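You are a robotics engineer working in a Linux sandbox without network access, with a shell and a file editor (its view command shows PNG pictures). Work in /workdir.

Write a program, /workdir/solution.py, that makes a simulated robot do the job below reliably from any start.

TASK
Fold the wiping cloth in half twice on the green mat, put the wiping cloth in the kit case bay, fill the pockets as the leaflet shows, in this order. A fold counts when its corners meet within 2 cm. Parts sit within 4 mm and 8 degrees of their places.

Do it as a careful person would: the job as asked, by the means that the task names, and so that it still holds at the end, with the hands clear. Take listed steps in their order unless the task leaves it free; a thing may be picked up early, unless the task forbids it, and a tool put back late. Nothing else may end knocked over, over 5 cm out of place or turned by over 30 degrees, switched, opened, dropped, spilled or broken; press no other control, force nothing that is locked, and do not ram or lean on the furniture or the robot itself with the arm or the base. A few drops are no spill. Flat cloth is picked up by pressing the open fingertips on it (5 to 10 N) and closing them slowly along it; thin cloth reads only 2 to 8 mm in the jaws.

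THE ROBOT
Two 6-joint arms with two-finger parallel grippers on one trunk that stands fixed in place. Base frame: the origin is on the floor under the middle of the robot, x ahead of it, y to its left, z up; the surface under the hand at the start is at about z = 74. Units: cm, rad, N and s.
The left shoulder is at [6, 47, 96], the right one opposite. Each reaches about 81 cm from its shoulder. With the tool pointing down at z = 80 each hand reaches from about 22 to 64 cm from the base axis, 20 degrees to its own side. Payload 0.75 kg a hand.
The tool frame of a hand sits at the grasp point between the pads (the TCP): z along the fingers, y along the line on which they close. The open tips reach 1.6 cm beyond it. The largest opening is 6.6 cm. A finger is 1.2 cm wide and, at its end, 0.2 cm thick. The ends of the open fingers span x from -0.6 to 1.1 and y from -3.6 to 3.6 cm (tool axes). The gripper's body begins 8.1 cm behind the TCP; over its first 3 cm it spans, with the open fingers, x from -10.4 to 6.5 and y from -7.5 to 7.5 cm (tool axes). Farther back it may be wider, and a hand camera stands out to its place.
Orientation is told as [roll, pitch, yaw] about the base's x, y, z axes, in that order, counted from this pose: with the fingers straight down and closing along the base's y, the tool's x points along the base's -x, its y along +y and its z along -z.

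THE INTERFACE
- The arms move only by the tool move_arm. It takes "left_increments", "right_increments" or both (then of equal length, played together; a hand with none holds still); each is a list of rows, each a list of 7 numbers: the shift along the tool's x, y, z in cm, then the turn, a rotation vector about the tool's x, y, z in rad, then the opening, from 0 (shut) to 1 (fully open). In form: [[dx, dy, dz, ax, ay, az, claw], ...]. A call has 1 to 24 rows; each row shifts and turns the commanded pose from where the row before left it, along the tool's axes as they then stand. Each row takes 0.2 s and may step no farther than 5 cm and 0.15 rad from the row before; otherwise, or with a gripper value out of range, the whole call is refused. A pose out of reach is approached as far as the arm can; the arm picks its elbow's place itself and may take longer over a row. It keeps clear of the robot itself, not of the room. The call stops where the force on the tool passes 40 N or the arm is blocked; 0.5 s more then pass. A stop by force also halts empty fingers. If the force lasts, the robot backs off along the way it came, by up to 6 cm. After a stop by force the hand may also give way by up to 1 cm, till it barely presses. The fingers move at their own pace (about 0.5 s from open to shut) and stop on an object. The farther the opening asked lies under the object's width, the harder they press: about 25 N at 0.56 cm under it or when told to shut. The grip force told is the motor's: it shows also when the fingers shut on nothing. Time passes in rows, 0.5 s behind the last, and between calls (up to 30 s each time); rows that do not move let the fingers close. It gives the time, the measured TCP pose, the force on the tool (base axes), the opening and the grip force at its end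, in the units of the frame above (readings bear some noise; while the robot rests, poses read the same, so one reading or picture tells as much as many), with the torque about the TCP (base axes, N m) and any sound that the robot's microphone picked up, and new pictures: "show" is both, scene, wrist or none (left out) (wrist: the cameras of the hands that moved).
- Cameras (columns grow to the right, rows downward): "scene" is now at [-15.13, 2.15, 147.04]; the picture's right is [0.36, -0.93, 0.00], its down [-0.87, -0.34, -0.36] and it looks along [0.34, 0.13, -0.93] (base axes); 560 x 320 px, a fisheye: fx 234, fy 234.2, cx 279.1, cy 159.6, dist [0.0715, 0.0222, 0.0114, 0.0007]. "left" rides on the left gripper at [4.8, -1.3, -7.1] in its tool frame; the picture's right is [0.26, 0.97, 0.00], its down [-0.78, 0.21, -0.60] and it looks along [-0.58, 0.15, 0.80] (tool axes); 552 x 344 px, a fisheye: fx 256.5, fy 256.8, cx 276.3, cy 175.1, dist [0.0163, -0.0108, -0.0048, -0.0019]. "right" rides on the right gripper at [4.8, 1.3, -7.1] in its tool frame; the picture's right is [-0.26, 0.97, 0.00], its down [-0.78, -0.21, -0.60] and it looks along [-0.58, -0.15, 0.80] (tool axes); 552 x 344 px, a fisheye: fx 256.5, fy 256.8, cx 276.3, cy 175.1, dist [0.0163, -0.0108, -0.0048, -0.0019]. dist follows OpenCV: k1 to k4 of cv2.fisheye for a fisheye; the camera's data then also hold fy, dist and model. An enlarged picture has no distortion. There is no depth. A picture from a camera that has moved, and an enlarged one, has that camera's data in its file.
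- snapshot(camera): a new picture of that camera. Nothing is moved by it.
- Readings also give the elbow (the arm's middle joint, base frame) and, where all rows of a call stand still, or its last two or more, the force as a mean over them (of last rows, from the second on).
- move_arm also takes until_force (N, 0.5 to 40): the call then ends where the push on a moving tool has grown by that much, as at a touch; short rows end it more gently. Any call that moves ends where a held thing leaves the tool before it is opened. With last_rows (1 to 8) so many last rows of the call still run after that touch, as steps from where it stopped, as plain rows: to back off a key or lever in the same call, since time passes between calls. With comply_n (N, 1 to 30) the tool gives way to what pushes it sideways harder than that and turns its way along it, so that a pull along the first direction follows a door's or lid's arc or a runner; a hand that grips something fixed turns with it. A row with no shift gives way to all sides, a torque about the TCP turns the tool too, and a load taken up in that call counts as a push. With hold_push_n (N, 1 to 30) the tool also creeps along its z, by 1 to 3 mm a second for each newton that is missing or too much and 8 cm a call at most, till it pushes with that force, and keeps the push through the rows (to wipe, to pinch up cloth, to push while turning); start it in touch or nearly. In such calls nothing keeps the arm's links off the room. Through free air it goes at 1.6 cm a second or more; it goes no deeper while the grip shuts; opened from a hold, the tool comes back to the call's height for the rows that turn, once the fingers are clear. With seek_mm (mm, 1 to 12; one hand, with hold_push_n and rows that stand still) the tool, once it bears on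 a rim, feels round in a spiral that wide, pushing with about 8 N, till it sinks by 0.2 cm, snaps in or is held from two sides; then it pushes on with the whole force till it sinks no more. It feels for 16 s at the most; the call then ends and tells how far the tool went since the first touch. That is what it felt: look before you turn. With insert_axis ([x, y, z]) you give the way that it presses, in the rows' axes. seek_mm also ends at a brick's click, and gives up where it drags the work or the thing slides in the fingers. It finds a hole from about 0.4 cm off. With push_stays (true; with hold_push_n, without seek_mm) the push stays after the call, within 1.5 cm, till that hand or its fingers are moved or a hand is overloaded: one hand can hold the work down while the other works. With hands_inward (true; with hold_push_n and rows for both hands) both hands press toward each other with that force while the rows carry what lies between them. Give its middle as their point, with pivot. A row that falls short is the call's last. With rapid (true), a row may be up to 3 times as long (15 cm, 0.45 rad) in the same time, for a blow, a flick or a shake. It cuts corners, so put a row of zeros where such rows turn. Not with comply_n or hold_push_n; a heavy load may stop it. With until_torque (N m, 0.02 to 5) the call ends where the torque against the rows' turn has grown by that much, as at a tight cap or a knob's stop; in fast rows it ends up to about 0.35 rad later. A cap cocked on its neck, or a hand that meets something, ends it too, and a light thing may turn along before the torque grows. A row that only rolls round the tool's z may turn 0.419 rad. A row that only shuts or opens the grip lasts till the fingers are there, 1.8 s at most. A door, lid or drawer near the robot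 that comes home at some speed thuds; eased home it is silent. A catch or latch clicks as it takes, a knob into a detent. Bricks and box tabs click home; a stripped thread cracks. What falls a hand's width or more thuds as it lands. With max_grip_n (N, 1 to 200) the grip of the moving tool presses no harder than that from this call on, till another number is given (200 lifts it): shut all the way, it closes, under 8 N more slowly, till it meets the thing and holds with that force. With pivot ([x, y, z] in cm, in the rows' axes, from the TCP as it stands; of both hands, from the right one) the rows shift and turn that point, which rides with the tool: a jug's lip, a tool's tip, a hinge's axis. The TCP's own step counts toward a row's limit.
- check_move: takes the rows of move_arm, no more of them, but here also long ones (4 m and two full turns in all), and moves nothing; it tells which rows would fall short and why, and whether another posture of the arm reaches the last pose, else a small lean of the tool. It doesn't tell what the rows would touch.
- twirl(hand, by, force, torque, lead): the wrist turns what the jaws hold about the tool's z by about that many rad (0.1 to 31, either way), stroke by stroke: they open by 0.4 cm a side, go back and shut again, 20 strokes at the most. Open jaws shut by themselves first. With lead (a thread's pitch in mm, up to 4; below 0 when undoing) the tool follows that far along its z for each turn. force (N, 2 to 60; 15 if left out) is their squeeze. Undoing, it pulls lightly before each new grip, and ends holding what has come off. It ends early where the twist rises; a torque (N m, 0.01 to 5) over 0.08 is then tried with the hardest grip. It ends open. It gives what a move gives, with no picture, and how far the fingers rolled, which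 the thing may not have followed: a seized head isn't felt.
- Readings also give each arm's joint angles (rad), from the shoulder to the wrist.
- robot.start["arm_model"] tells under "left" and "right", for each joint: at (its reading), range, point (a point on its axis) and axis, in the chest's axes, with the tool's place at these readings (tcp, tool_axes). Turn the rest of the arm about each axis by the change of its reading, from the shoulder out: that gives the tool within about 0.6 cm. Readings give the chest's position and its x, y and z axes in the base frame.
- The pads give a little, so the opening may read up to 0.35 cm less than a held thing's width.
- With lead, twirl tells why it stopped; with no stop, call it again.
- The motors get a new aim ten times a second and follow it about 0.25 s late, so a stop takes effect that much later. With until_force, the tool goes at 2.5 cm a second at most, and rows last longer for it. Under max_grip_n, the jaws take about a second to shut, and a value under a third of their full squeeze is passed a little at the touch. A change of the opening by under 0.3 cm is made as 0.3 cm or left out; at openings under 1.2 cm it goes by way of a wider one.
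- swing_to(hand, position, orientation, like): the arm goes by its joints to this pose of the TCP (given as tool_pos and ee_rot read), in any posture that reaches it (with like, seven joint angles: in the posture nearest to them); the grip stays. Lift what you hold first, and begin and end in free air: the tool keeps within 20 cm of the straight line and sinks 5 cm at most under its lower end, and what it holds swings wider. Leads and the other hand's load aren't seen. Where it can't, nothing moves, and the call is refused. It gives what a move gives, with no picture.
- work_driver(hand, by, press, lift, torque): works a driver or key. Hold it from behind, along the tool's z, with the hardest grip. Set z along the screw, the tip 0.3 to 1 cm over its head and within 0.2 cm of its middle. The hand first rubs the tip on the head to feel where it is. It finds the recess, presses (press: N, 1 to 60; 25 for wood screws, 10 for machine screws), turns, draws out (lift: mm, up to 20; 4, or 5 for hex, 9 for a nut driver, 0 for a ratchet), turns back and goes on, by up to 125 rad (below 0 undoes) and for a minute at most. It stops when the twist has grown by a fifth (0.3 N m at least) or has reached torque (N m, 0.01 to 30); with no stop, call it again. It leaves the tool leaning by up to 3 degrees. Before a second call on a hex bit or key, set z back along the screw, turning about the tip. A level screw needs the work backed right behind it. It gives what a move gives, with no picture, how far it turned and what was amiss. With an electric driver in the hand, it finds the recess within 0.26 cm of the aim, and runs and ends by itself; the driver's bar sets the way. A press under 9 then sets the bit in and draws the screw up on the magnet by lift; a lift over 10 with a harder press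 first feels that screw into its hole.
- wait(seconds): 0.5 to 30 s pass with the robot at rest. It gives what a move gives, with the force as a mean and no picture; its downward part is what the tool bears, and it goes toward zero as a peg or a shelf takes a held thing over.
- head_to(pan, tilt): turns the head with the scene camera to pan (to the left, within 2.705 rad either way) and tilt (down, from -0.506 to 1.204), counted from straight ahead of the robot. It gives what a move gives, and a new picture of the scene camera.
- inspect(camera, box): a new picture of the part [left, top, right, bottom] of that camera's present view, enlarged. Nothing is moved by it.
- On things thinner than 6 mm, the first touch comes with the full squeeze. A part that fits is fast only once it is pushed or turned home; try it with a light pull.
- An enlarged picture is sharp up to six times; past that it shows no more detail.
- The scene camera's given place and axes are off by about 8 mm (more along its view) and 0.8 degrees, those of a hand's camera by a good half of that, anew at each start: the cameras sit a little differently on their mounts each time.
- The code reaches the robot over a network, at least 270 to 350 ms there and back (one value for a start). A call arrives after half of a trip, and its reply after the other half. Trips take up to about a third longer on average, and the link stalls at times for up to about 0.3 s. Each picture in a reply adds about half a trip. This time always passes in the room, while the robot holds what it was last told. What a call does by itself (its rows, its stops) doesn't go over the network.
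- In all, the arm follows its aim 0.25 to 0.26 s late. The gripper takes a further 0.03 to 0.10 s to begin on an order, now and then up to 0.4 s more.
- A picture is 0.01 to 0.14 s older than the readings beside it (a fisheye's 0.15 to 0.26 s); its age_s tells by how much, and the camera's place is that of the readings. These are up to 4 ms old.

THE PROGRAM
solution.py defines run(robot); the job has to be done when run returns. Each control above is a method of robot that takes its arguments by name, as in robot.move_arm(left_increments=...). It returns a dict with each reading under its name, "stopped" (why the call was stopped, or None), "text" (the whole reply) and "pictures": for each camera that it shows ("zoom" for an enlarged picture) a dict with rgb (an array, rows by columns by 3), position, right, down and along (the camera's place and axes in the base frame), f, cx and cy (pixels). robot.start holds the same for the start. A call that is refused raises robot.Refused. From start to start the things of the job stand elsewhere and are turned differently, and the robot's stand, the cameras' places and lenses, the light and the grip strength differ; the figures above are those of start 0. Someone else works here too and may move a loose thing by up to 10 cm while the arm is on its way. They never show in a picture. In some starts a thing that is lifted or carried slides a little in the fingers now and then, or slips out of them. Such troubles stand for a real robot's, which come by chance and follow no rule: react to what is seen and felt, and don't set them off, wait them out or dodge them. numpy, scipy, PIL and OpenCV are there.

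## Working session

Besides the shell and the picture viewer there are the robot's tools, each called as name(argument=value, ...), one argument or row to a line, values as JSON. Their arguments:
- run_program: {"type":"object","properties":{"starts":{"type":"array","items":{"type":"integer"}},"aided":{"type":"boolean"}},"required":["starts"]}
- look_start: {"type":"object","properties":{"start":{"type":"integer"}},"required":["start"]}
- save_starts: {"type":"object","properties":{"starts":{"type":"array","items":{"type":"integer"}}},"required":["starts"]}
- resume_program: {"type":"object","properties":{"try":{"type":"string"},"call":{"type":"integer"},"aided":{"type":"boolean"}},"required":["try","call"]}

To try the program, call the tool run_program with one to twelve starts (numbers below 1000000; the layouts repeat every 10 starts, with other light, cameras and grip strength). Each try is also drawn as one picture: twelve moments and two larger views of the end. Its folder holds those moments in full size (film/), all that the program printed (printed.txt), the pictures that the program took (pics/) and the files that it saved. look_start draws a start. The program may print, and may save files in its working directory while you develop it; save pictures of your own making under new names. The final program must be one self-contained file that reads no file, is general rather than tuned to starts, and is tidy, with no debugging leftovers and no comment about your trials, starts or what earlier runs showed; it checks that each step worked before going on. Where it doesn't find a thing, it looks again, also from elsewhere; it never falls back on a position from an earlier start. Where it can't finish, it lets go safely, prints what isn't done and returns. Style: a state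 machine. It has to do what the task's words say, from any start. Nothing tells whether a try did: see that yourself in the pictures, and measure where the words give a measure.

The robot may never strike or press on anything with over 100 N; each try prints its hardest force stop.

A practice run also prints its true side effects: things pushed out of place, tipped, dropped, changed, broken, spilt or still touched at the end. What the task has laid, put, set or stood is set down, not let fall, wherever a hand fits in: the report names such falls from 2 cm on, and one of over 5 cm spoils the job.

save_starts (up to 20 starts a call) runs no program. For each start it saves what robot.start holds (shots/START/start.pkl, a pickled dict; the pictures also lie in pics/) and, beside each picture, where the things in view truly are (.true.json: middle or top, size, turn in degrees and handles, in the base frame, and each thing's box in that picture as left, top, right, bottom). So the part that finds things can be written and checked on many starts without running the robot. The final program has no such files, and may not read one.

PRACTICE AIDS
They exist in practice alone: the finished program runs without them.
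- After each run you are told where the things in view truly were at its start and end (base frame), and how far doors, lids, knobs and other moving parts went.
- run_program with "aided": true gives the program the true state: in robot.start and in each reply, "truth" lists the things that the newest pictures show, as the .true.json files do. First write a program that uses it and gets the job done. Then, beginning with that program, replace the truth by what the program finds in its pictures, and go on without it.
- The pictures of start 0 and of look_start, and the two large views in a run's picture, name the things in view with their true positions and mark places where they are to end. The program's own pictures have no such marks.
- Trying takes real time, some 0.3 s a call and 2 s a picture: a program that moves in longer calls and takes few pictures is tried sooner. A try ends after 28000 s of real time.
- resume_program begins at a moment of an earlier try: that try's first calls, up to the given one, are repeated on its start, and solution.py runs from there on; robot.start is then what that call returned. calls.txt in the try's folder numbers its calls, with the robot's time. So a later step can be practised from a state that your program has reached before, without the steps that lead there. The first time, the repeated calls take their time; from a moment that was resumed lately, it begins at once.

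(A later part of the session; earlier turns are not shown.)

View /workdir/view/a.png

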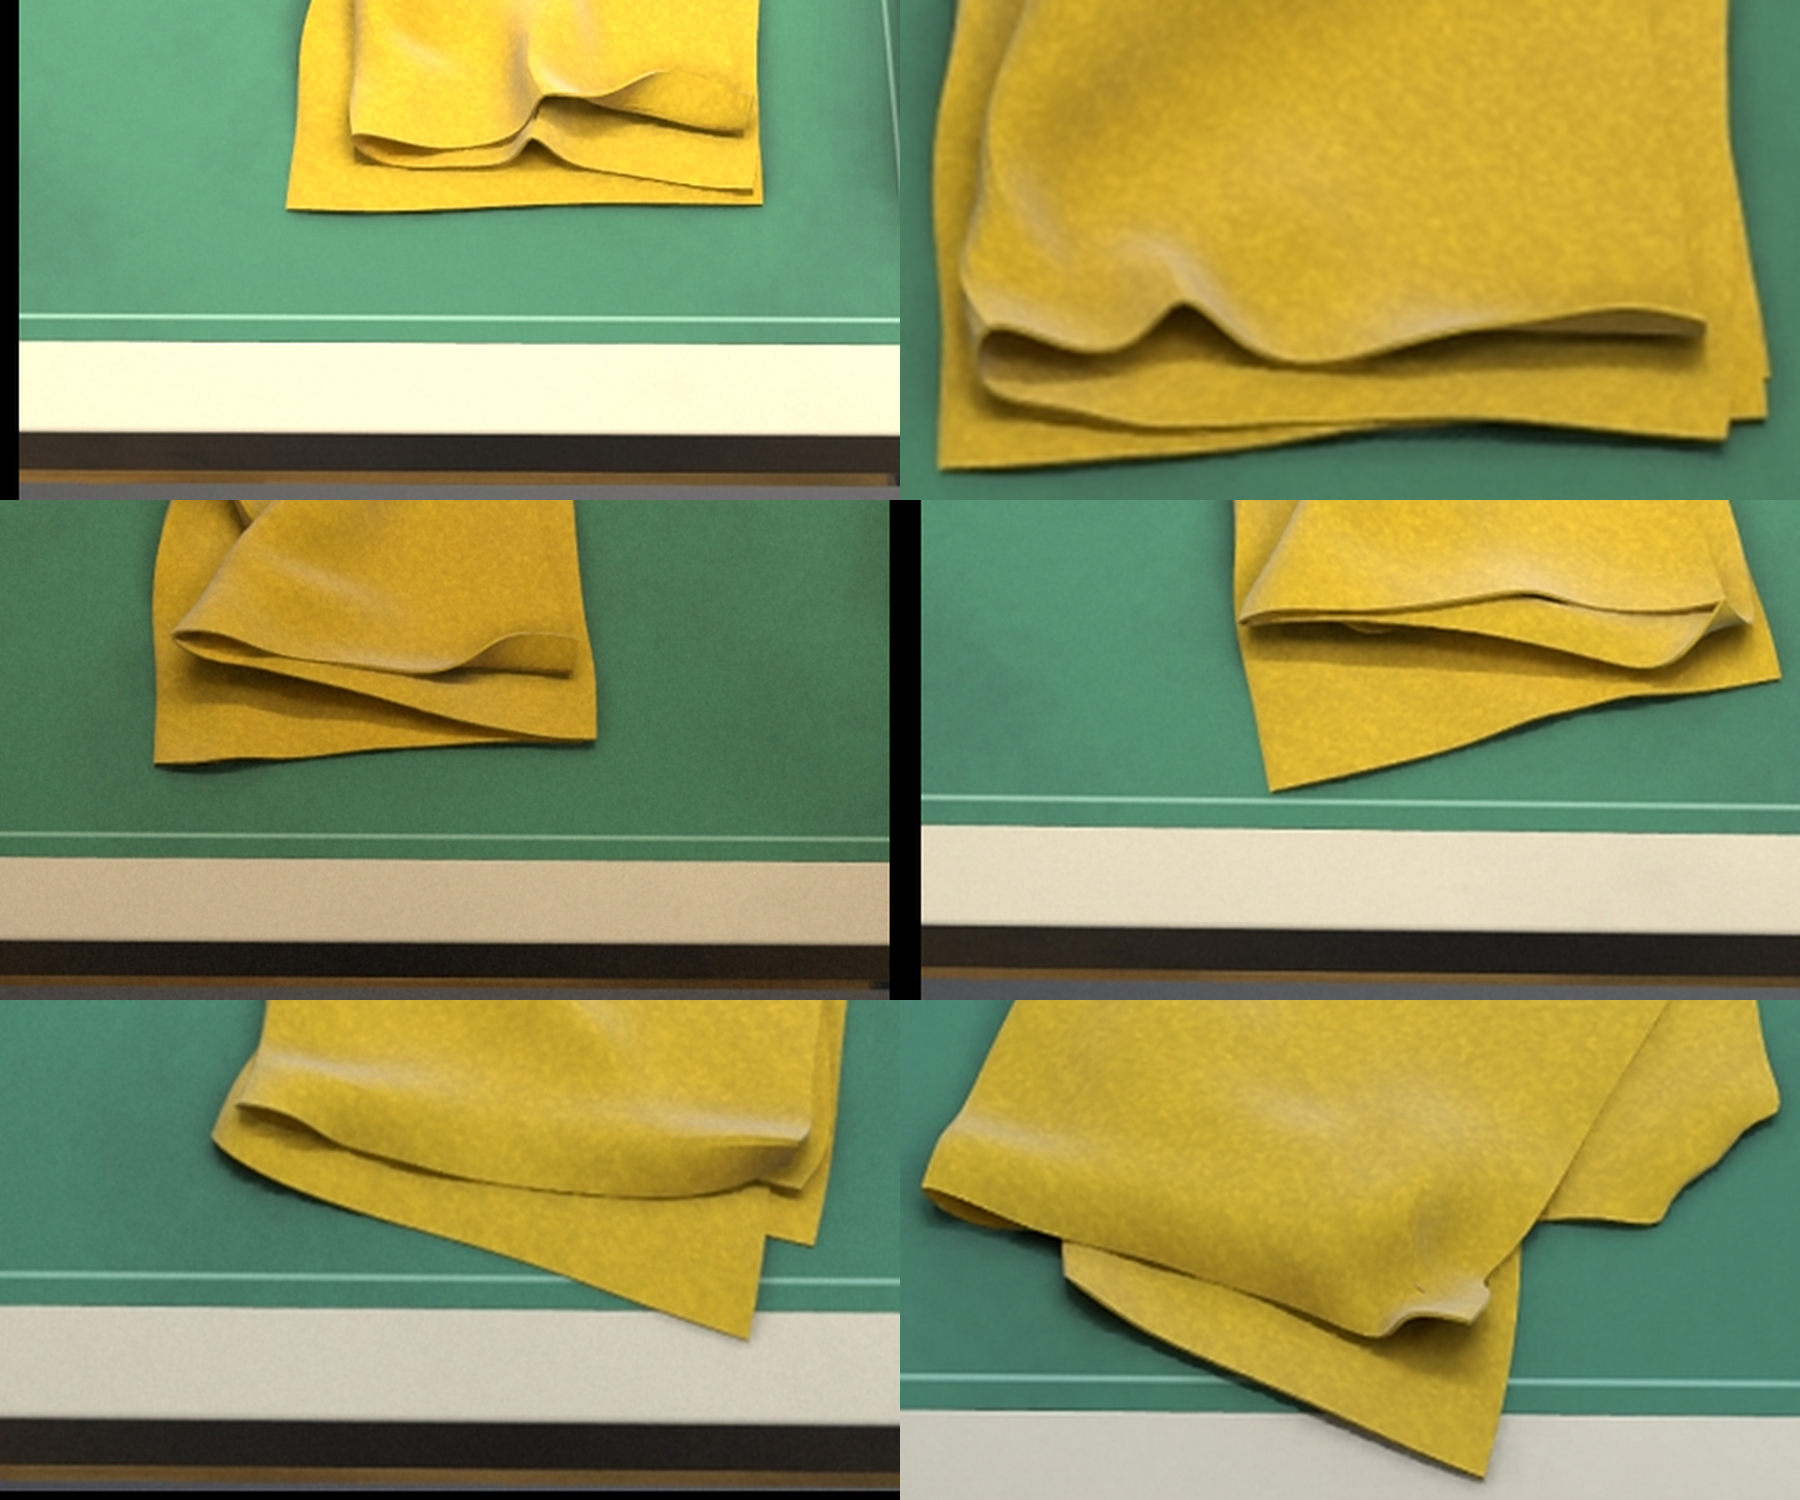

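```bash
cd /workdir && cat > /tmp/p.py <<'E'
import sys,glob,re,json,numpy as np
np.set_printoptions(precision=1,suppress=True,linewidth=250)
for d in sorted(glob.glob('runs/'+sys.argv[1])):
    T=open(d+'/log.txt').read(); S={m[1]:np.array(json.loads(m[2])) for m in re.finditer(r'## \d+ (\w+) (\[\[.*?\]\])',T)}
    if sys.argv[3] not in S: continue
    var=re.search(r"VAR (.*)",T); print(d[5:],var[1][:62] if var else '')
    a=S[sys.argv[2]]
    for t in sys.argv[3:]:
        if t in S: D=S[t]-a; print('   %-9s bottom far %s near %s | top far %s near %s'%(t,D[0,:2],D[1,:2],D[3,:2],D[2,:2]))
E
python3 /tmp/p.py '032_*' turned pinched2 lift2; grep -hE "LIFT" runs/032_*/log.txt | awk '{print $3,$(NF-1),$NF}' | paste -s | fold -w 200
```

```text
032_start743 {'op2': 4.6, 'force2': 16, 'insets': (2.0, 2.3), 'shift1': 0, 
   pinched2  bottom far [1.4 3.4] near [ 3.1 -0.2] | top far [0.4 3.1] near [ 5.5 -0.5]
   lift2     bottom far [-1.9  4.4] near [0.2 0.4] | top far [-3.1  4. ] near [ 1.8 -0.2]
032_start755 {'op2': 6.4, 'force2': 16, 'insets': (2.0, 2.3), 'shift1': 0, 
   pinched2  bottom far [-0.3  1. ] near [1.7 0.3] | top far [-2.3  0.1] near [ 3.8 -0.3]
   lift2     bottom far [-1.5  2.4] near [0.9 0.1] | top far [-4.3  0.7] near [ 2.5 -0.7]
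032_start766 {'op2': 4.6, 'force2': 8, 'insets': (2.0, 3.2), 'shift1': 0, '
   pinched2  bottom far [-0.5  1.8] near [ 1.9 -0.1] | top far [-1.5  1.3] near [ 3.3 -0.8]
   lift2     bottom far [-2.3  3.1] near [ 2.4 -0.2] | top far [-3.8  2. ] near [ 3.7 -1.2]
032_start777 {'op2': 6.4, 'force2': 8, 'insets': (2.0, 3.2), 'shift1': 0, '
   pinched2  bottom far [-2.1  0.7] near [2.1 0.7] | top far [-2.1  0.6] near [2.5 0.6]
   lift2     bottom far [-4.6  0.5] near [1.7 1.9] | top far [-5.1  0.1] near [2.1 1.7]
032_start788 {'op2': 4.6, 'force2': 16, 'insets': (2.0, 3.2), 'shift1': 0, 
   pinched2  bottom far [-0.1  1.1] near [2.4 0. ] | top far [-1.9  0. ] near [ 2.9 -0.1]
   lift2     bottom far [-0.2  2.1] near [ 1.7 -0.4] | top far [-4.2 -0.2] near [ 2.6 -0.5]
032_start799 {'op2': 6.4, 'force2': 16, 'insets': (2.0, 3.2), 'shift1': 0, 
   pinched2  bottom far [-1.1  0.8] near [ 3.2 -0.3] | top far [-2.2  0.2] near [ 3.4 -0.3]
   lift2     bottom far [-2.7  2. ] near [ 1.9 -0.4] | top far [-3.7  1.4] near [ 2.1 -0.5]
032_start800 {'op2': 4.6, 'force2': 7, 'insets': (2.0, 1.2), 'shift1': 0.8,
   pinched2  bottom far [-0.1  0.7] near [0.1 1. ] | top far [-2.1 -0.1] near [1.4 0.6]
   lift2     bottom far [-0.9  2. ] near [-0.4  0.8] | top far [-3.5  0.1] near [1.  0.3]
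032_start811 {'op2': 6.0, 'force2': 7, 'insets': (2.0, 1.2), 'shift1': 0.8,
   pinched2  bottom far [-0.4  1.4] near [1.  1.1] | top far [-3.  -0.6] near [ 3.8 -0.8]
   lift2     bottom far [-3.2  0.9] near [0.3 1.5] | top far [-5.6 -1.4] near [ 3.1 -0.4]
032_start822 {'op2': 4.6, 'force2': 7, 'insets': (2.0, 1.6), 'shift1': 0.8,
   pinched2  bottom far [0.6 2.9] near [0.9 1. ] | top far [-1.6  1.7] near [1.6 0.6]
   lift2     bottom far [-1.9  3.5] near [1.  0.7] | top far [-4.   2.4] near [1.8 0. ]
032_start833 {'op2': 6.0, 'force2': 7, 'insets': (2.0, 1.6), 'shift1': 0.8,
   pinched2  bottom far [-1.3  0.8] near [ 1.9 -0.2] | top far [-2.   0.4] near [ 2.7 -0.7]
   lift2     bottom far [-3.4  1.5] near [1.5 0. ] | top far [-4.2  1.1] near [ 2.4 -0.4]
l 0.2 33.1	r 0.0 25.6	l 0.26 5.7	r 0.0 26.5	l 0.29 4.1	r 0.23 33.0	l 0.23 32.5	r 0.2 32.4	r 0.23 33.6	l 0.23 26.7	r 0.27 6.0	l 0.39 7.0	r 0.27 4
.8	r 0.0 19.9	l 0.31 3.4	r 0.27 7.7	l 0.31 7.7	r 0.2 33.3	r 0.2 33.2	l 0.24 27.1	r 0.24 26.8	l 0.48 3.5	r 0.92 26.1	r 0.42 2.7	l 0.26 20.2	
r 0.26 19.9	l 0.22 19.9	r 0.26 20.5	l 0.22 33.3	r 0.28 4.0	l 0.28 33.0	r 0.84 32.2	r 0.42 5.9	l 0.22 32.0	r 0.24 32.4	l 0.19 33.1	r 0.24 33.0	l 0.24 3
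3.0	r 0.22 33.3	l 0.78 32.4	r 0.24 33.2	r 0.0 23.9	l 0.23 24.4	r 0.26 24.3	l 0.23 24.1	r 0.23 24.1	r 0.0 18.8	l 0.29 4.1	r 0.29 4.8	l 0.27 33.0	
r 0.94 32.6	r 0.34 33.1
```

```bash
cd /workdir && ls && ls src dev && wc -l src/* dev/*.py && cat src/10_geom.py src/20_arm.py
```

```text
__pycache__
dev
pics
runs
shots
solution.py
src
start0
view
dev:
a1.py
a2.py
a3.py
a4.py
an6.py
base.py
build.sh
cal.pkl
common.py
dry.py
e1.py
e10.py
e11.py
e12.py
e13.py
e14.py
e15.py
e16.py
e17.py
e18.py
e19.py
e2.py
e20.py
e3.py
e4.py
e5.py
e6.py
e7.py
e8.py
e9.py
f1.py
g1.py
k.py
kin.py
load.py
m.sh
mont.py
off.py
old_cloth_031.py
old_cloth_032.py
overview.py
pic.py
prim.py
prim2.py
prim3.py
prim4.py
prim5.py
prim6.py
prim7.py
prim8.py
res.py
s.sh
spy.py
st.py
sum.sh
t_cal.py
vis0.py
xlib.py

src:
10_geom.py
20_arm.py
30_mat.py
40_cloth.py
   136 src/10_geom.py
   201 src/20_arm.py
   144 src/30_mat.py
   270 src/40_cloth.py
    14 dev/a1.py
    20 dev/a2.py
     9 dev/a3.py
    36 dev/a4.py
    12 dev/an6.py
    44 dev/base.py
    35 dev/common.py
    20 dev/dry.py
    26 dev/e1.py
    61 dev/e10.py
    72 dev/e11.py
    34 dev/e12.py
    25 dev/e13.py
    26 dev/e14.py
     5 dev/e15.py
    13 dev/e16.py
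    15 dev/e17.py
    17 dev/e18.py
    20 dev/e19.py
    52 dev/e2.py
    17 dev/e20.py
    60 dev/e3.py
    44 dev/e4.py
    38 dev/e5.py
    37 dev/e6.py
    59 dev/e7.py
    71 dev/e8.py
    36 dev/e9.py
     8 dev/f1.py
    13 dev/g1.py
    26 dev/k.py
    22 dev/kin.py
    17 dev/load.py
    14 dev/mont.py
    15 dev/off.py
   266 dev/old_cloth_031.py
   230 dev/old_cloth_032.py
    23 dev/overview.py
    11 dev/pic.py
    52 dev/prim.py
    74 dev/prim2.py
    62 dev/prim3.py
    18 dev/prim4.py
    40 dev/prim5.py
    38 dev/prim6.py
    68 dev/prim7.py
    73 dev/prim8.py
     7 dev/res.py
    35 dev/spy.py
     9 dev/st.py
    15 dev/t_cal.py
    57 dev/vis0.py
    74 dev/xlib.py
  2936 total
import copy
from collections import namedtuple

import cv2
import numpy as np
from scipy import ndimage
from scipy.optimize import least_squares
from scipy.spatial.transform import Rotation

# Lengths are in cm and angles in rad. The work frame is the base frame with the table top at TABLE.
TABLE = 74.0
MAT_SIDE = 44.0
AHEAD, LEFT, UP = np.eye(3)
STILL = np.zeros(3)
TOOL_DOWN = np.diag([-1.0, 1.0, -1.0])
FULL_GAP = 6.6
TIP = 1.6


class Trouble(Exception):
    """A step cannot be done."""


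# ---------------------------------------------------------------- geometry

Pose = namedtuple("Pose", "p R")


def turn(vector):
    return Rotation.from_rotvec(vector).as_matrix()


def turn_of(matrix):
    return Rotation.from_matrix(matrix).as_rotvec()


def ry(angle):
    c, s = np.cos(angle), np.sin(angle)
    return np.array([[c, 0, s], [0, 1, 0], [-s, 0, c]])


def rz(angle):
    c, s = np.cos(angle), np.sin(angle)
    return np.array([[c, -s, 0], [s, c, 0], [0, 0, 1]])


def norm(vector):
    return np.linalg.norm(vector, axis=-1)


def unit(vector):
    return np.asarray(vector, float) / (norm(vector)[..., None] + 1e-12)


def at(point, z):
    """The point at another height."""
    return np.array([point[0], point[1], z], float)


def heading(vector):
    return np.arctan2(vector[1], vector[0])


def toward(angle):
    return np.array([np.cos(angle), np.sin(angle), 0.0])


def left_of(direction):
    return np.cross(UP, direction)


def tilt(direction, angle):
    """The turn that swings a downward tool's fingertips toward this level direction."""
    return turn(np.cross(direction, UP) * angle)


def tipped(tip, R):
    """The pose that has its fingertips at this point."""
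    return Pose(tip - R[:, 2] * TIP, R)


def raised(pose, height):
    return Pose(pose.p + UP * height, pose.R)


def wrap(angle, period=2 * np.pi):
    return (angle + period / 2) % period - period / 2


class View:
    """A picture with its camera, fisheye or pinhole."""

    def __init__(self, picture):
        self.rgb = np.asarray(picture["rgb"], np.float32)
        u, _, v = np.linalg.svd(np.array([picture["right"], picture["down"], picture["along"]], float).T)
        self.told = self.pose = Pose(np.array(picture["position"], float), u @ v)
        self.focal = np.array([picture["f"], picture.get("fy", picture["f"])], float)
        self.centre = np.array([picture["cx"], picture["cy"]], float)
        self.dist = picture.get("dist")

    def placed(self, pose):
        other = copy.copy(self)
        other.pose = pose
        return other

    def stretch(self, angle):
        square, k = angle * angle, self.dist
        return 1 + square * (k[0] + square * (k[1] + square * (k[2] + square * k[3])))

    def project(self, points):
        d = (np.asarray(points, float) - self.pose.p) @ self.pose.R
        if self.dist is None:
            return self.centre + self.focal * d[..., :2] / np.maximum(d[..., 2:], 1e-3)
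        radius = np.hypot(d[..., 0], d[..., 1]) + 1e-12
        angle = np.minimum(np.arctan2(radius, d[..., 2]), 1.45)
        return self.centre + self.focal * d[..., :2] * (angle * self.stretch(angle) / radius)[..., None]

    def ray(self, pixels):
        m = (np.asarray(pixels, float) - self.centre) / self.focal
        if self.dist is None:
            d = np.concatenate([m, np.ones_like(m[..., :1])], -1)
        else:
            angle = bent = norm(m) + 1e-12
            for _ in range(12):
                angle = bent / self.stretch(np.minimum(angle, 1.45))
            d = np.concatenate([m * (np.sin(angle) / bent)[..., None], np.cos(angle)[..., None]], -1)
        return unit(d) @ self.pose.R.T

    def hit(self, pixels, z):
        """Where the rays of these pixels meet the level z."""
        d = self.ray(pixels)
        return self.pose.p + d * (z - self.pose.p[2]) / np.minimum(d[..., 2:], -1e-3)


def sample(image, pixels, outside=0.0):
    return ndimage.map_coordinates(image, [pixels[..., 1], pixels[..., 0]], order=1, cval=outside)


# ---------------------------------------------------------------- arms

class Arm:
    """Kinematics of one arm, and the error between its readings and its true pose."""

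    UPPER, FORE, HAND = np.array([6.0, 0.0, 30.0]), 30.0, 19.97
    # Spread of the error: camera shift and turn on its mount, then the six joints' offsets.
    SPREAD = np.array([0.5] * 3 + [0.008] * 3 + [0.02] * 3 + [0.04] * 3)

    def __init__(self, name, start):
        self.name = name
        self.side = 1 if name == "left" else -1
        self.shoulder = np.array([6.0, 47.0 * self.side, 96.0])
        self.error = np.zeros(12)
        self.rise = 0.0
        self.update(start)
        self.aim = self.read.R
        self.opening = FULL_GAP if self.gap > FULL_GAP - 0.3 else self.gap
        self.whole = View(start["pictures"][name])
        camera = self.whole.told
        self.mount = Pose(self.read.R.T @ (camera.p - self.read.p), self.read.R.T @ camera.R)

    def update(self, reply):
        value = lambda key: np.array(reply[f"{self.name}_{key}"], float)
        self.read = Pose(value("tool_pos"), Rotation.from_euler("xyz", value("ee_rot")).as_matrix() @ TOOL_DOWN)
        self.gap, self.squeeze = float(value("finger_gap")), float(value("grip_force"))
        self.force, self.torque = value("force"), value("torque")
        self.angles = value("joint angles")

    def forward(self, q):
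        upper = rz(q[0]) @ ry(q[1])
        fore = upper @ ry(q[2])
        tool = fore @ rz(q[3]) @ ry(q[4]) @ rz(q[5])
        return Pose(self.shoulder + upper @ self.UPPER + fore[:, 2] * self.FORE + tool[:, 2] * self.HAND, tool)

    def inverse(self, pose):
        wrist = pose.p - pose.R[:, 2] * self.HAND - self.shoulder
        upper, offset = norm(self.UPPER), np.arctan2(self.UPPER[0], self.UPPER[2])
        bend = np.arccos(np.clip((wrist @ wrist - upper ** 2 - self.FORE ** 2) / (2 * upper * self.FORE), -1, 1))
        lean = np.arctan2(norm(wrist[:2]), wrist[2]) - np.arctan2(self.FORE * np.sin(bend),
                                                                  upper + self.FORE * np.cos(bend))
        m = (rz(heading(wrist)) @ ry(lean + bend)).T @ pose.R
        return np.array([heading(wrist), lean - offset, bend + offset, np.arctan2(m[1, 2], m[0, 2]),
                         np.arccos(np.clip(m[2, 2], -1, 1)), np.arctan2(m[2, 1], -m[2, 0])])

    def true_of(self, read):
        pose = self.forward(self.inverse(read) + self.error[6:])
        return Pose(pose.p + UP * self.rise, pose.R)

    def reading_of(self, pose):
        """The reading that the arm gives when it truly is at this pose."""
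        read = pose
        for _ in range(3):
            true, model = self.true_of(read), self.forward(self.inverse(read))
            read = Pose(pose.p - true.p + model.p, pose.R @ true.R.T @ model.R)
        return read

    @property
    def pose(self):
        return self.true_of(self.read)

    def tool_in(self, view):
        """The true pose of the tool when its camera took this view."""
        R = view.told.R @ self.mount.R.T
        return self.true_of(Pose(view.told.p - R @ self.mount.p, R))

    def camera_at(self, tool):
        return Pose(tool.p + tool.R @ (self.mount.p + self.error[:3]), tool.R @ turn(self.error[3:6]) @ self.mount.R)

    def bearing(self, point):
        return heading(point - self.shoulder)

    @property
    def tip(self):
        pose = self.pose
        return pose.p + pose.R[:, 2] * TIP

    def reaches(self, pose):
        return norm(pose.p - pose.R[:, 2] * self.HAND - self.shoulder) < 59.3 and self.inverse(pose)[1] < 1.17

    def lean_for(self, tips, R, direction, least=0.0):
        """The least lean toward this direction with which the fingertips reach all these points."""
        for lean in np.arange(least, 1.2, 0.02):
            if all(self.reaches(tipped(tip, tilt(direction, lean) @ R)) for tip in tips):
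                return lean
        raise Trouble(f"the {self.name} hand cannot reach {np.round(tips[0])}")

    def reaching(self, tip, R):
        """The pose with the fingertips at this point, leaned outward from R as far as the reach needs."""
        out, closing = toward(self.bearing(tip)), unit(at(R[:, 1], 0))
        direction = unit(out - 0.5 * closing * (out @ closing))
        return tipped(tip, tilt(direction, self.lean_for([tip], R, direction)) @ R)

    def upright(self, point, yaw, least=0.0):
        """The pose at this point with the tool turned by yaw and pointing down as nearly as it can."""
        point, R = np.asarray(point, float), rz(yaw) @ TOOL_DOWN
        out = toward(self.bearing(point))
        return Pose(point, tilt(out, self.lean_for([point - UP * TIP], R, out, least)) @ R)


class Rig:
    """The robot: moves in the work frame and corrected pictures."""

    def __init__(self, robot):
        self.robot = robot
        self.left, self.right = self.arms = [Arm(name, robot.start) for name in ("left", "right")]
        self.scene_error = np.zeros(6)
        self.scene = View(robot.start["pictures"]["scene"])
        self.stopped = None

    def call(self, name, **arguments):
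        reply = getattr(self.robot, name)(**arguments)
        if "left_tool_pos" in reply:
            for arm in self.arms:
                arm.update(reply)
        return reply

    def play(self, rows, **options):
        """Runs rows that are given in the base frame as (shift, turn, opening). True if all of them ran."""
        count = max(len(each) for each in rows.values())
        for first in range(0, count, 24):
            increments, aims = {}, {}
            for arm, each in rows.items():
                each = each + [(STILL, STILL, each[-1][2])] * (count - len(each))
                R, out = arm.aim, []
                for shift, spin, opening in each[first:first + 24]:
                    out.append([float(v) for v in (*(R.T @ shift), *(R.T @ spin), opening / FULL_GAP)])
                    R = turn(spin) @ R
                increments[arm.name + "_increments"], aims[arm] = out, (R, opening)
            reply = self.call("move_arm", **increments, **options)
            short = "out of reach" in reply["text"]
            self.stopped = reply["stopped"] or ("out of reach" if short else None)
            for arm, (R, opening) in aims.items():
                arm.aim, arm.opening = arm.read.R if self.stopped else R, opening
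            if self.stopped:
                return False
        return True

    def move(self, paths, step=4.0, still=0, opening=None, **options):
        """Takes each arm through its poses, in step, starting from where it is measured to be."""
        rows = {arm: [] for arm in paths}
        last = {arm: arm.read for arm in paths}
        gaps = {arm: arm.opening if opening is None else opening for arm in paths}
        for index in range(max(len(path) for path in paths.values())):
            legs = {}
            for arm, path in paths.items():
                goal = arm.reading_of(path[min(index, len(path) - 1)])
                legs[arm], last[arm] = (goal.p - last[arm].p, turn_of(goal.R @ last[arm].R.T)), goal
            count = int(max(max(norm(shift) / step, norm(spin) / 0.14) for shift, spin in legs.values())) + 1
            for arm, (shift, spin) in legs.items():
                rows[arm] += [(shift / count, spin / count, gaps[arm])] * count
        for arm in paths:
            rows[arm] += [(STILL, STILL, gaps[arm])] * still
        return self.play(rows, **options)

    def settle(self, goals, tolerance=0.15, tries=3):
        """Corrects the arms until they rest at their goals."""
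        for _ in range(tries):
            off = {arm: [goal] for arm, goal in goals.items()
                   if norm(goal.p - arm.pose.p) > tolerance
                   or norm(turn_of(goal.R @ arm.pose.R.T)) > tolerance / 15}
            if not off or not self.move(off, still=2):
                break

    def follow(self, plans, **options):
        """Plays each arm's (pose, opening) steps as they stand, from wherever it is."""
        rows = {}
        for arm, plan in plans.items():
            reads = [arm.reading_of(pose) for pose, _ in plan]
            rows[arm] = [(b.p - a.p, turn_of(b.R @ a.R.T), opening)
                         for a, b, (_, opening) in zip(reads, reads[1:], plan[1:])]
        return self.play(rows, **options)

    def grip(self, arms, openings, **options):
        """Steps the fingers through these openings while the arms stand still."""
        return self.play({arm: [(STILL, STILL, gap) for gap in openings] for arm in arms}, **options)

    def corrected(self, view, arm=None):
        if arm:
            return view.placed(arm.camera_at(arm.tool_in(view)))
        p, R = view.told
        return view.placed(Pose(p + R @ self.scene_error[:3], R @ turn(self.scene_error[3:])))

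    def snapshot(self, arm=None):
        name = arm.name if arm else "scene"
        return self.corrected(View(self.call("snapshot", camera=name)["pictures"][name]), arm)

    def aim_head(self, pan, tilt):
        self.scene = View(self.call("head_to", pan=pan, tilt=tilt)["pictures"]["scene"])

    def zoom(self, points, arm=None):
        """An enlarged picture of these points, from the scene camera or from an arm's."""
        whole = arm.whole.placed(arm.camera_at(arm.pose)) if arm else self.corrected(self.scene)
        pixels = whole.project(points)
        size = np.array(whole.rgb.shape[1::-1]) - 1
        low = np.clip(pixels.min(0), 0, size - 40)
        high = np.clip(pixels.max(0), low + 40, size)
        reply = self.call("inspect", camera=arm.name if arm else "scene", box=[int(v) for v in (*low, *high)])
        return self.corrected(View(reply["pictures"]["zoom"]), arm)
```

```bash
cd /workdir && cat src/30_mat.py
```

```text
# ---------------------------------------------------------------- colours and edges

def shares(view):
    """Red, green and blue as shares of each pixel's brightness."""
    return np.moveaxis(view.rgb / (view.rgb.sum(-1, keepdims=True) + 30), -1, 0)


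def greenness(view):
    red, green, _ = shares(view)
    return 3 * (green - red)


def yellow_mask(view):
    red, green, blue = shares(view)
    return (green - blue > 0.17) & (red - green > -0.02) & (red - green < 0.16)


def blue_mask(view):
    red, green, blue = shares(view)
    return (blue - green > 0.08) & (blue - red > 0.15)


def largest(mask):
    labels, count = ndimage.label(mask)
    return labels == 1 + np.argmax(np.bincount(labels.ravel())[1:]) if count else mask


def pixels_of(mask):
    return np.argwhere(mask)[:, ::-1].astype(float)


def polygon_edges(corners, count):
    """Points along the sides of a level, anticlockwise polygon, with the sides' directions."""
    corners = np.asarray(corners, float)
    sides = np.roll(corners, -1, 0) - corners
    steps = (np.arange(count) + 0.5) / count
    points = corners[:, None] + sides[:, None] * steps[None, :, None]
    return points.reshape(-1, 3), np.repeat(unit(sides), count, 0)


def rectangle(centre, yaw, length, width):
    signs = np.array([[-1, -1, 0], [1, -1, 0], [1, 1, 0], [-1, 1, 0]]) / 2
    return centre + (signs * [length, width, 0]) @ rz(yaw).T


def level_grid(centre, yaw, length, width, step):
    """A level grid of points round the centre."""
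    along, across = np.meshgrid(np.arange(-length / 2, length / 2, step), np.arange(-width / 2, width / 2, step),
                                indexing="ij")
    return centre + along[..., None] * toward(yaw) + across[..., None] * toward(yaw + np.pi / 2)


def trace_edges(view, image, hidden, points, tangents, reach, least):
    """Looks across a model outline for the steepest inward rise of the image.

    Returns the edge pixels, their inward normals and which of them were found."""
    pixels = view.project(points)
    normals = unit(view.project(points + 0.05 * tangents) - pixels)[:, ::-1] * [1, -1]
    inward = view.project(points + 0.05 * np.cross(UP, tangents)) - pixels
    normals *= np.sign((inward * normals).sum(1))[:, None]
    offsets = np.arange(-reach - 2, reach + 2.1, 0.5)
    grid = pixels[:, None] + normals[:, None] * offsets[None, :, None]
    slope = 2 * ndimage.gaussian_filter1d(sample(image, grid), 2, axis=1, order=1)
    slope[ndimage.maximum_filter1d(sample(hidden.astype(np.float32), grid, 1.0), 11, axis=1) > 0] = 0
    best = np.clip(slope.argmax(1), 1, len(offsets) - 2)
    before, peak, after = (slope[np.arange(len(points)), best + k] for k in (-1, 0, 1))
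    ahead = unit(points - view.pose.p) @ view.pose.R[:, 2] > 0.3
    found = ahead & (peak > least) & (before > 0) & (after > 0) & (peak >= np.maximum(before, after))
    offset = offsets[best] + 0.25 * (before - after) / np.minimum(before - 2 * peak + after, -1e-9)
    return pixels + normals * offset[:, None], normals, found


# ---------------------------------------------------------------- the mat, and calibration on it

def mat_outline(mat):
    return polygon_edges(rectangle(at(mat, TABLE), mat[2], MAT_SIDE, MAT_SIDE), 50)


def mat_layers(view):
    """The image in which the mat's edge rises, and the mask of what may cover that edge."""
    return greenness(view), (view.rgb.max(-1) < 55) | yellow_mask(view) | blue_mask(view)


def find_mat(view):
    """The mat's middle and turn, roughly, or None."""
    green = ((greenness(view) > 0.3) & ~blue_mask(view)).astype(np.float32)
    covered = np.maximum(green, yellow_mask(view))
    best, mat = 0.8, None
    for yaw in np.radians(np.arange(-44, 45, 2)):
        points = level_grid(np.array([46.0, 0.0, TABLE]), yaw, 90, 100, 0.5)
        score = cv2.blur(sample(covered, view.project(points)), (int(2 * MAT_SIDE),) * 2)
        if score.max() > best:
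            best, mat = score.max(), np.r_[points.reshape(-1, 3)[score.argmax(), :2], yaw]
    return mat


def fit_to_mat(views, place, spread, reaches):
    """Fits unknowns so that the mat's outline falls on its edges in all the views.

    place(unknowns) gives the mat and the views' poses. Returns the unknowns and the share of edges that agree."""
    layers = [mat_layers(view) for view in views]
    unknowns = np.zeros(len(spread))
    for reach in reaches:
        mat, poses = place(unknowns)
        traces = [trace_edges(view.placed(pose), *layer, *mat_outline(mat), reach, 0.05)
                  for view, pose, layer in zip(views, poses, layers)]

        def misses(scaled):
            mat, poses = place(scaled * spread)
            points = mat_outline(mat)[0]
            return np.concatenate([((view.placed(pose).project(points[found]) - edges[found]) * normals[found]).sum(1)
                                   for view, pose, (edges, normals, found) in zip(views, poses, traces)])

        scale = max(0.7, reach / 6)
        soften = lambda miss: np.sign(miss) * scale * np.sqrt(np.log1p((miss / scale) ** 2))
        unknowns = spread * least_squares(lambda scaled: np.r_[soften(misses(scaled)), 2 * scaled],
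                                          unknowns / spread, max_nfev=12).x
    miss = misses(unknowns / spread)
    return unknowns, (abs(miss) < 1.5).sum() / (len(views) * len(mat_outline(mat)[0]))


def calibrate_arms(rig, mat, views):
    """Finds the arms' errors and the mat's true place from (arm, view) pairs of the mat."""
    def place(unknowns):
        for k, arm in enumerate(rig.arms):
            arm.error, arm.rise = unknowns[4 + 12 * k:16 + 12 * k], unknowns[3]
        return mat + unknowns[:3], [arm.camera_at(arm.tool_in(view)) for arm, view in views]

    spread = np.r_[2.0, 2.0, 0.03, 0.25, Arm.SPREAD, Arm.SPREAD]
    unknowns, agreement = fit_to_mat([view for _, view in views], place, spread, (30, 16, 8, 4, 3))
    return place(unknowns)[0], agreement


def calibrate_scene(rig, mat, view):
    """Finds the scene camera's error from one view of the mat."""
    def place(unknowns):
        rig.scene_error = unknowns
        return mat, [rig.corrected(view).pose]

    unknowns, agreement = fit_to_mat([view], place, np.array([1.5] * 3 + [0.03] * 3), (24, 10, 4, 3))
    place(unknowns)
    return agreement
```

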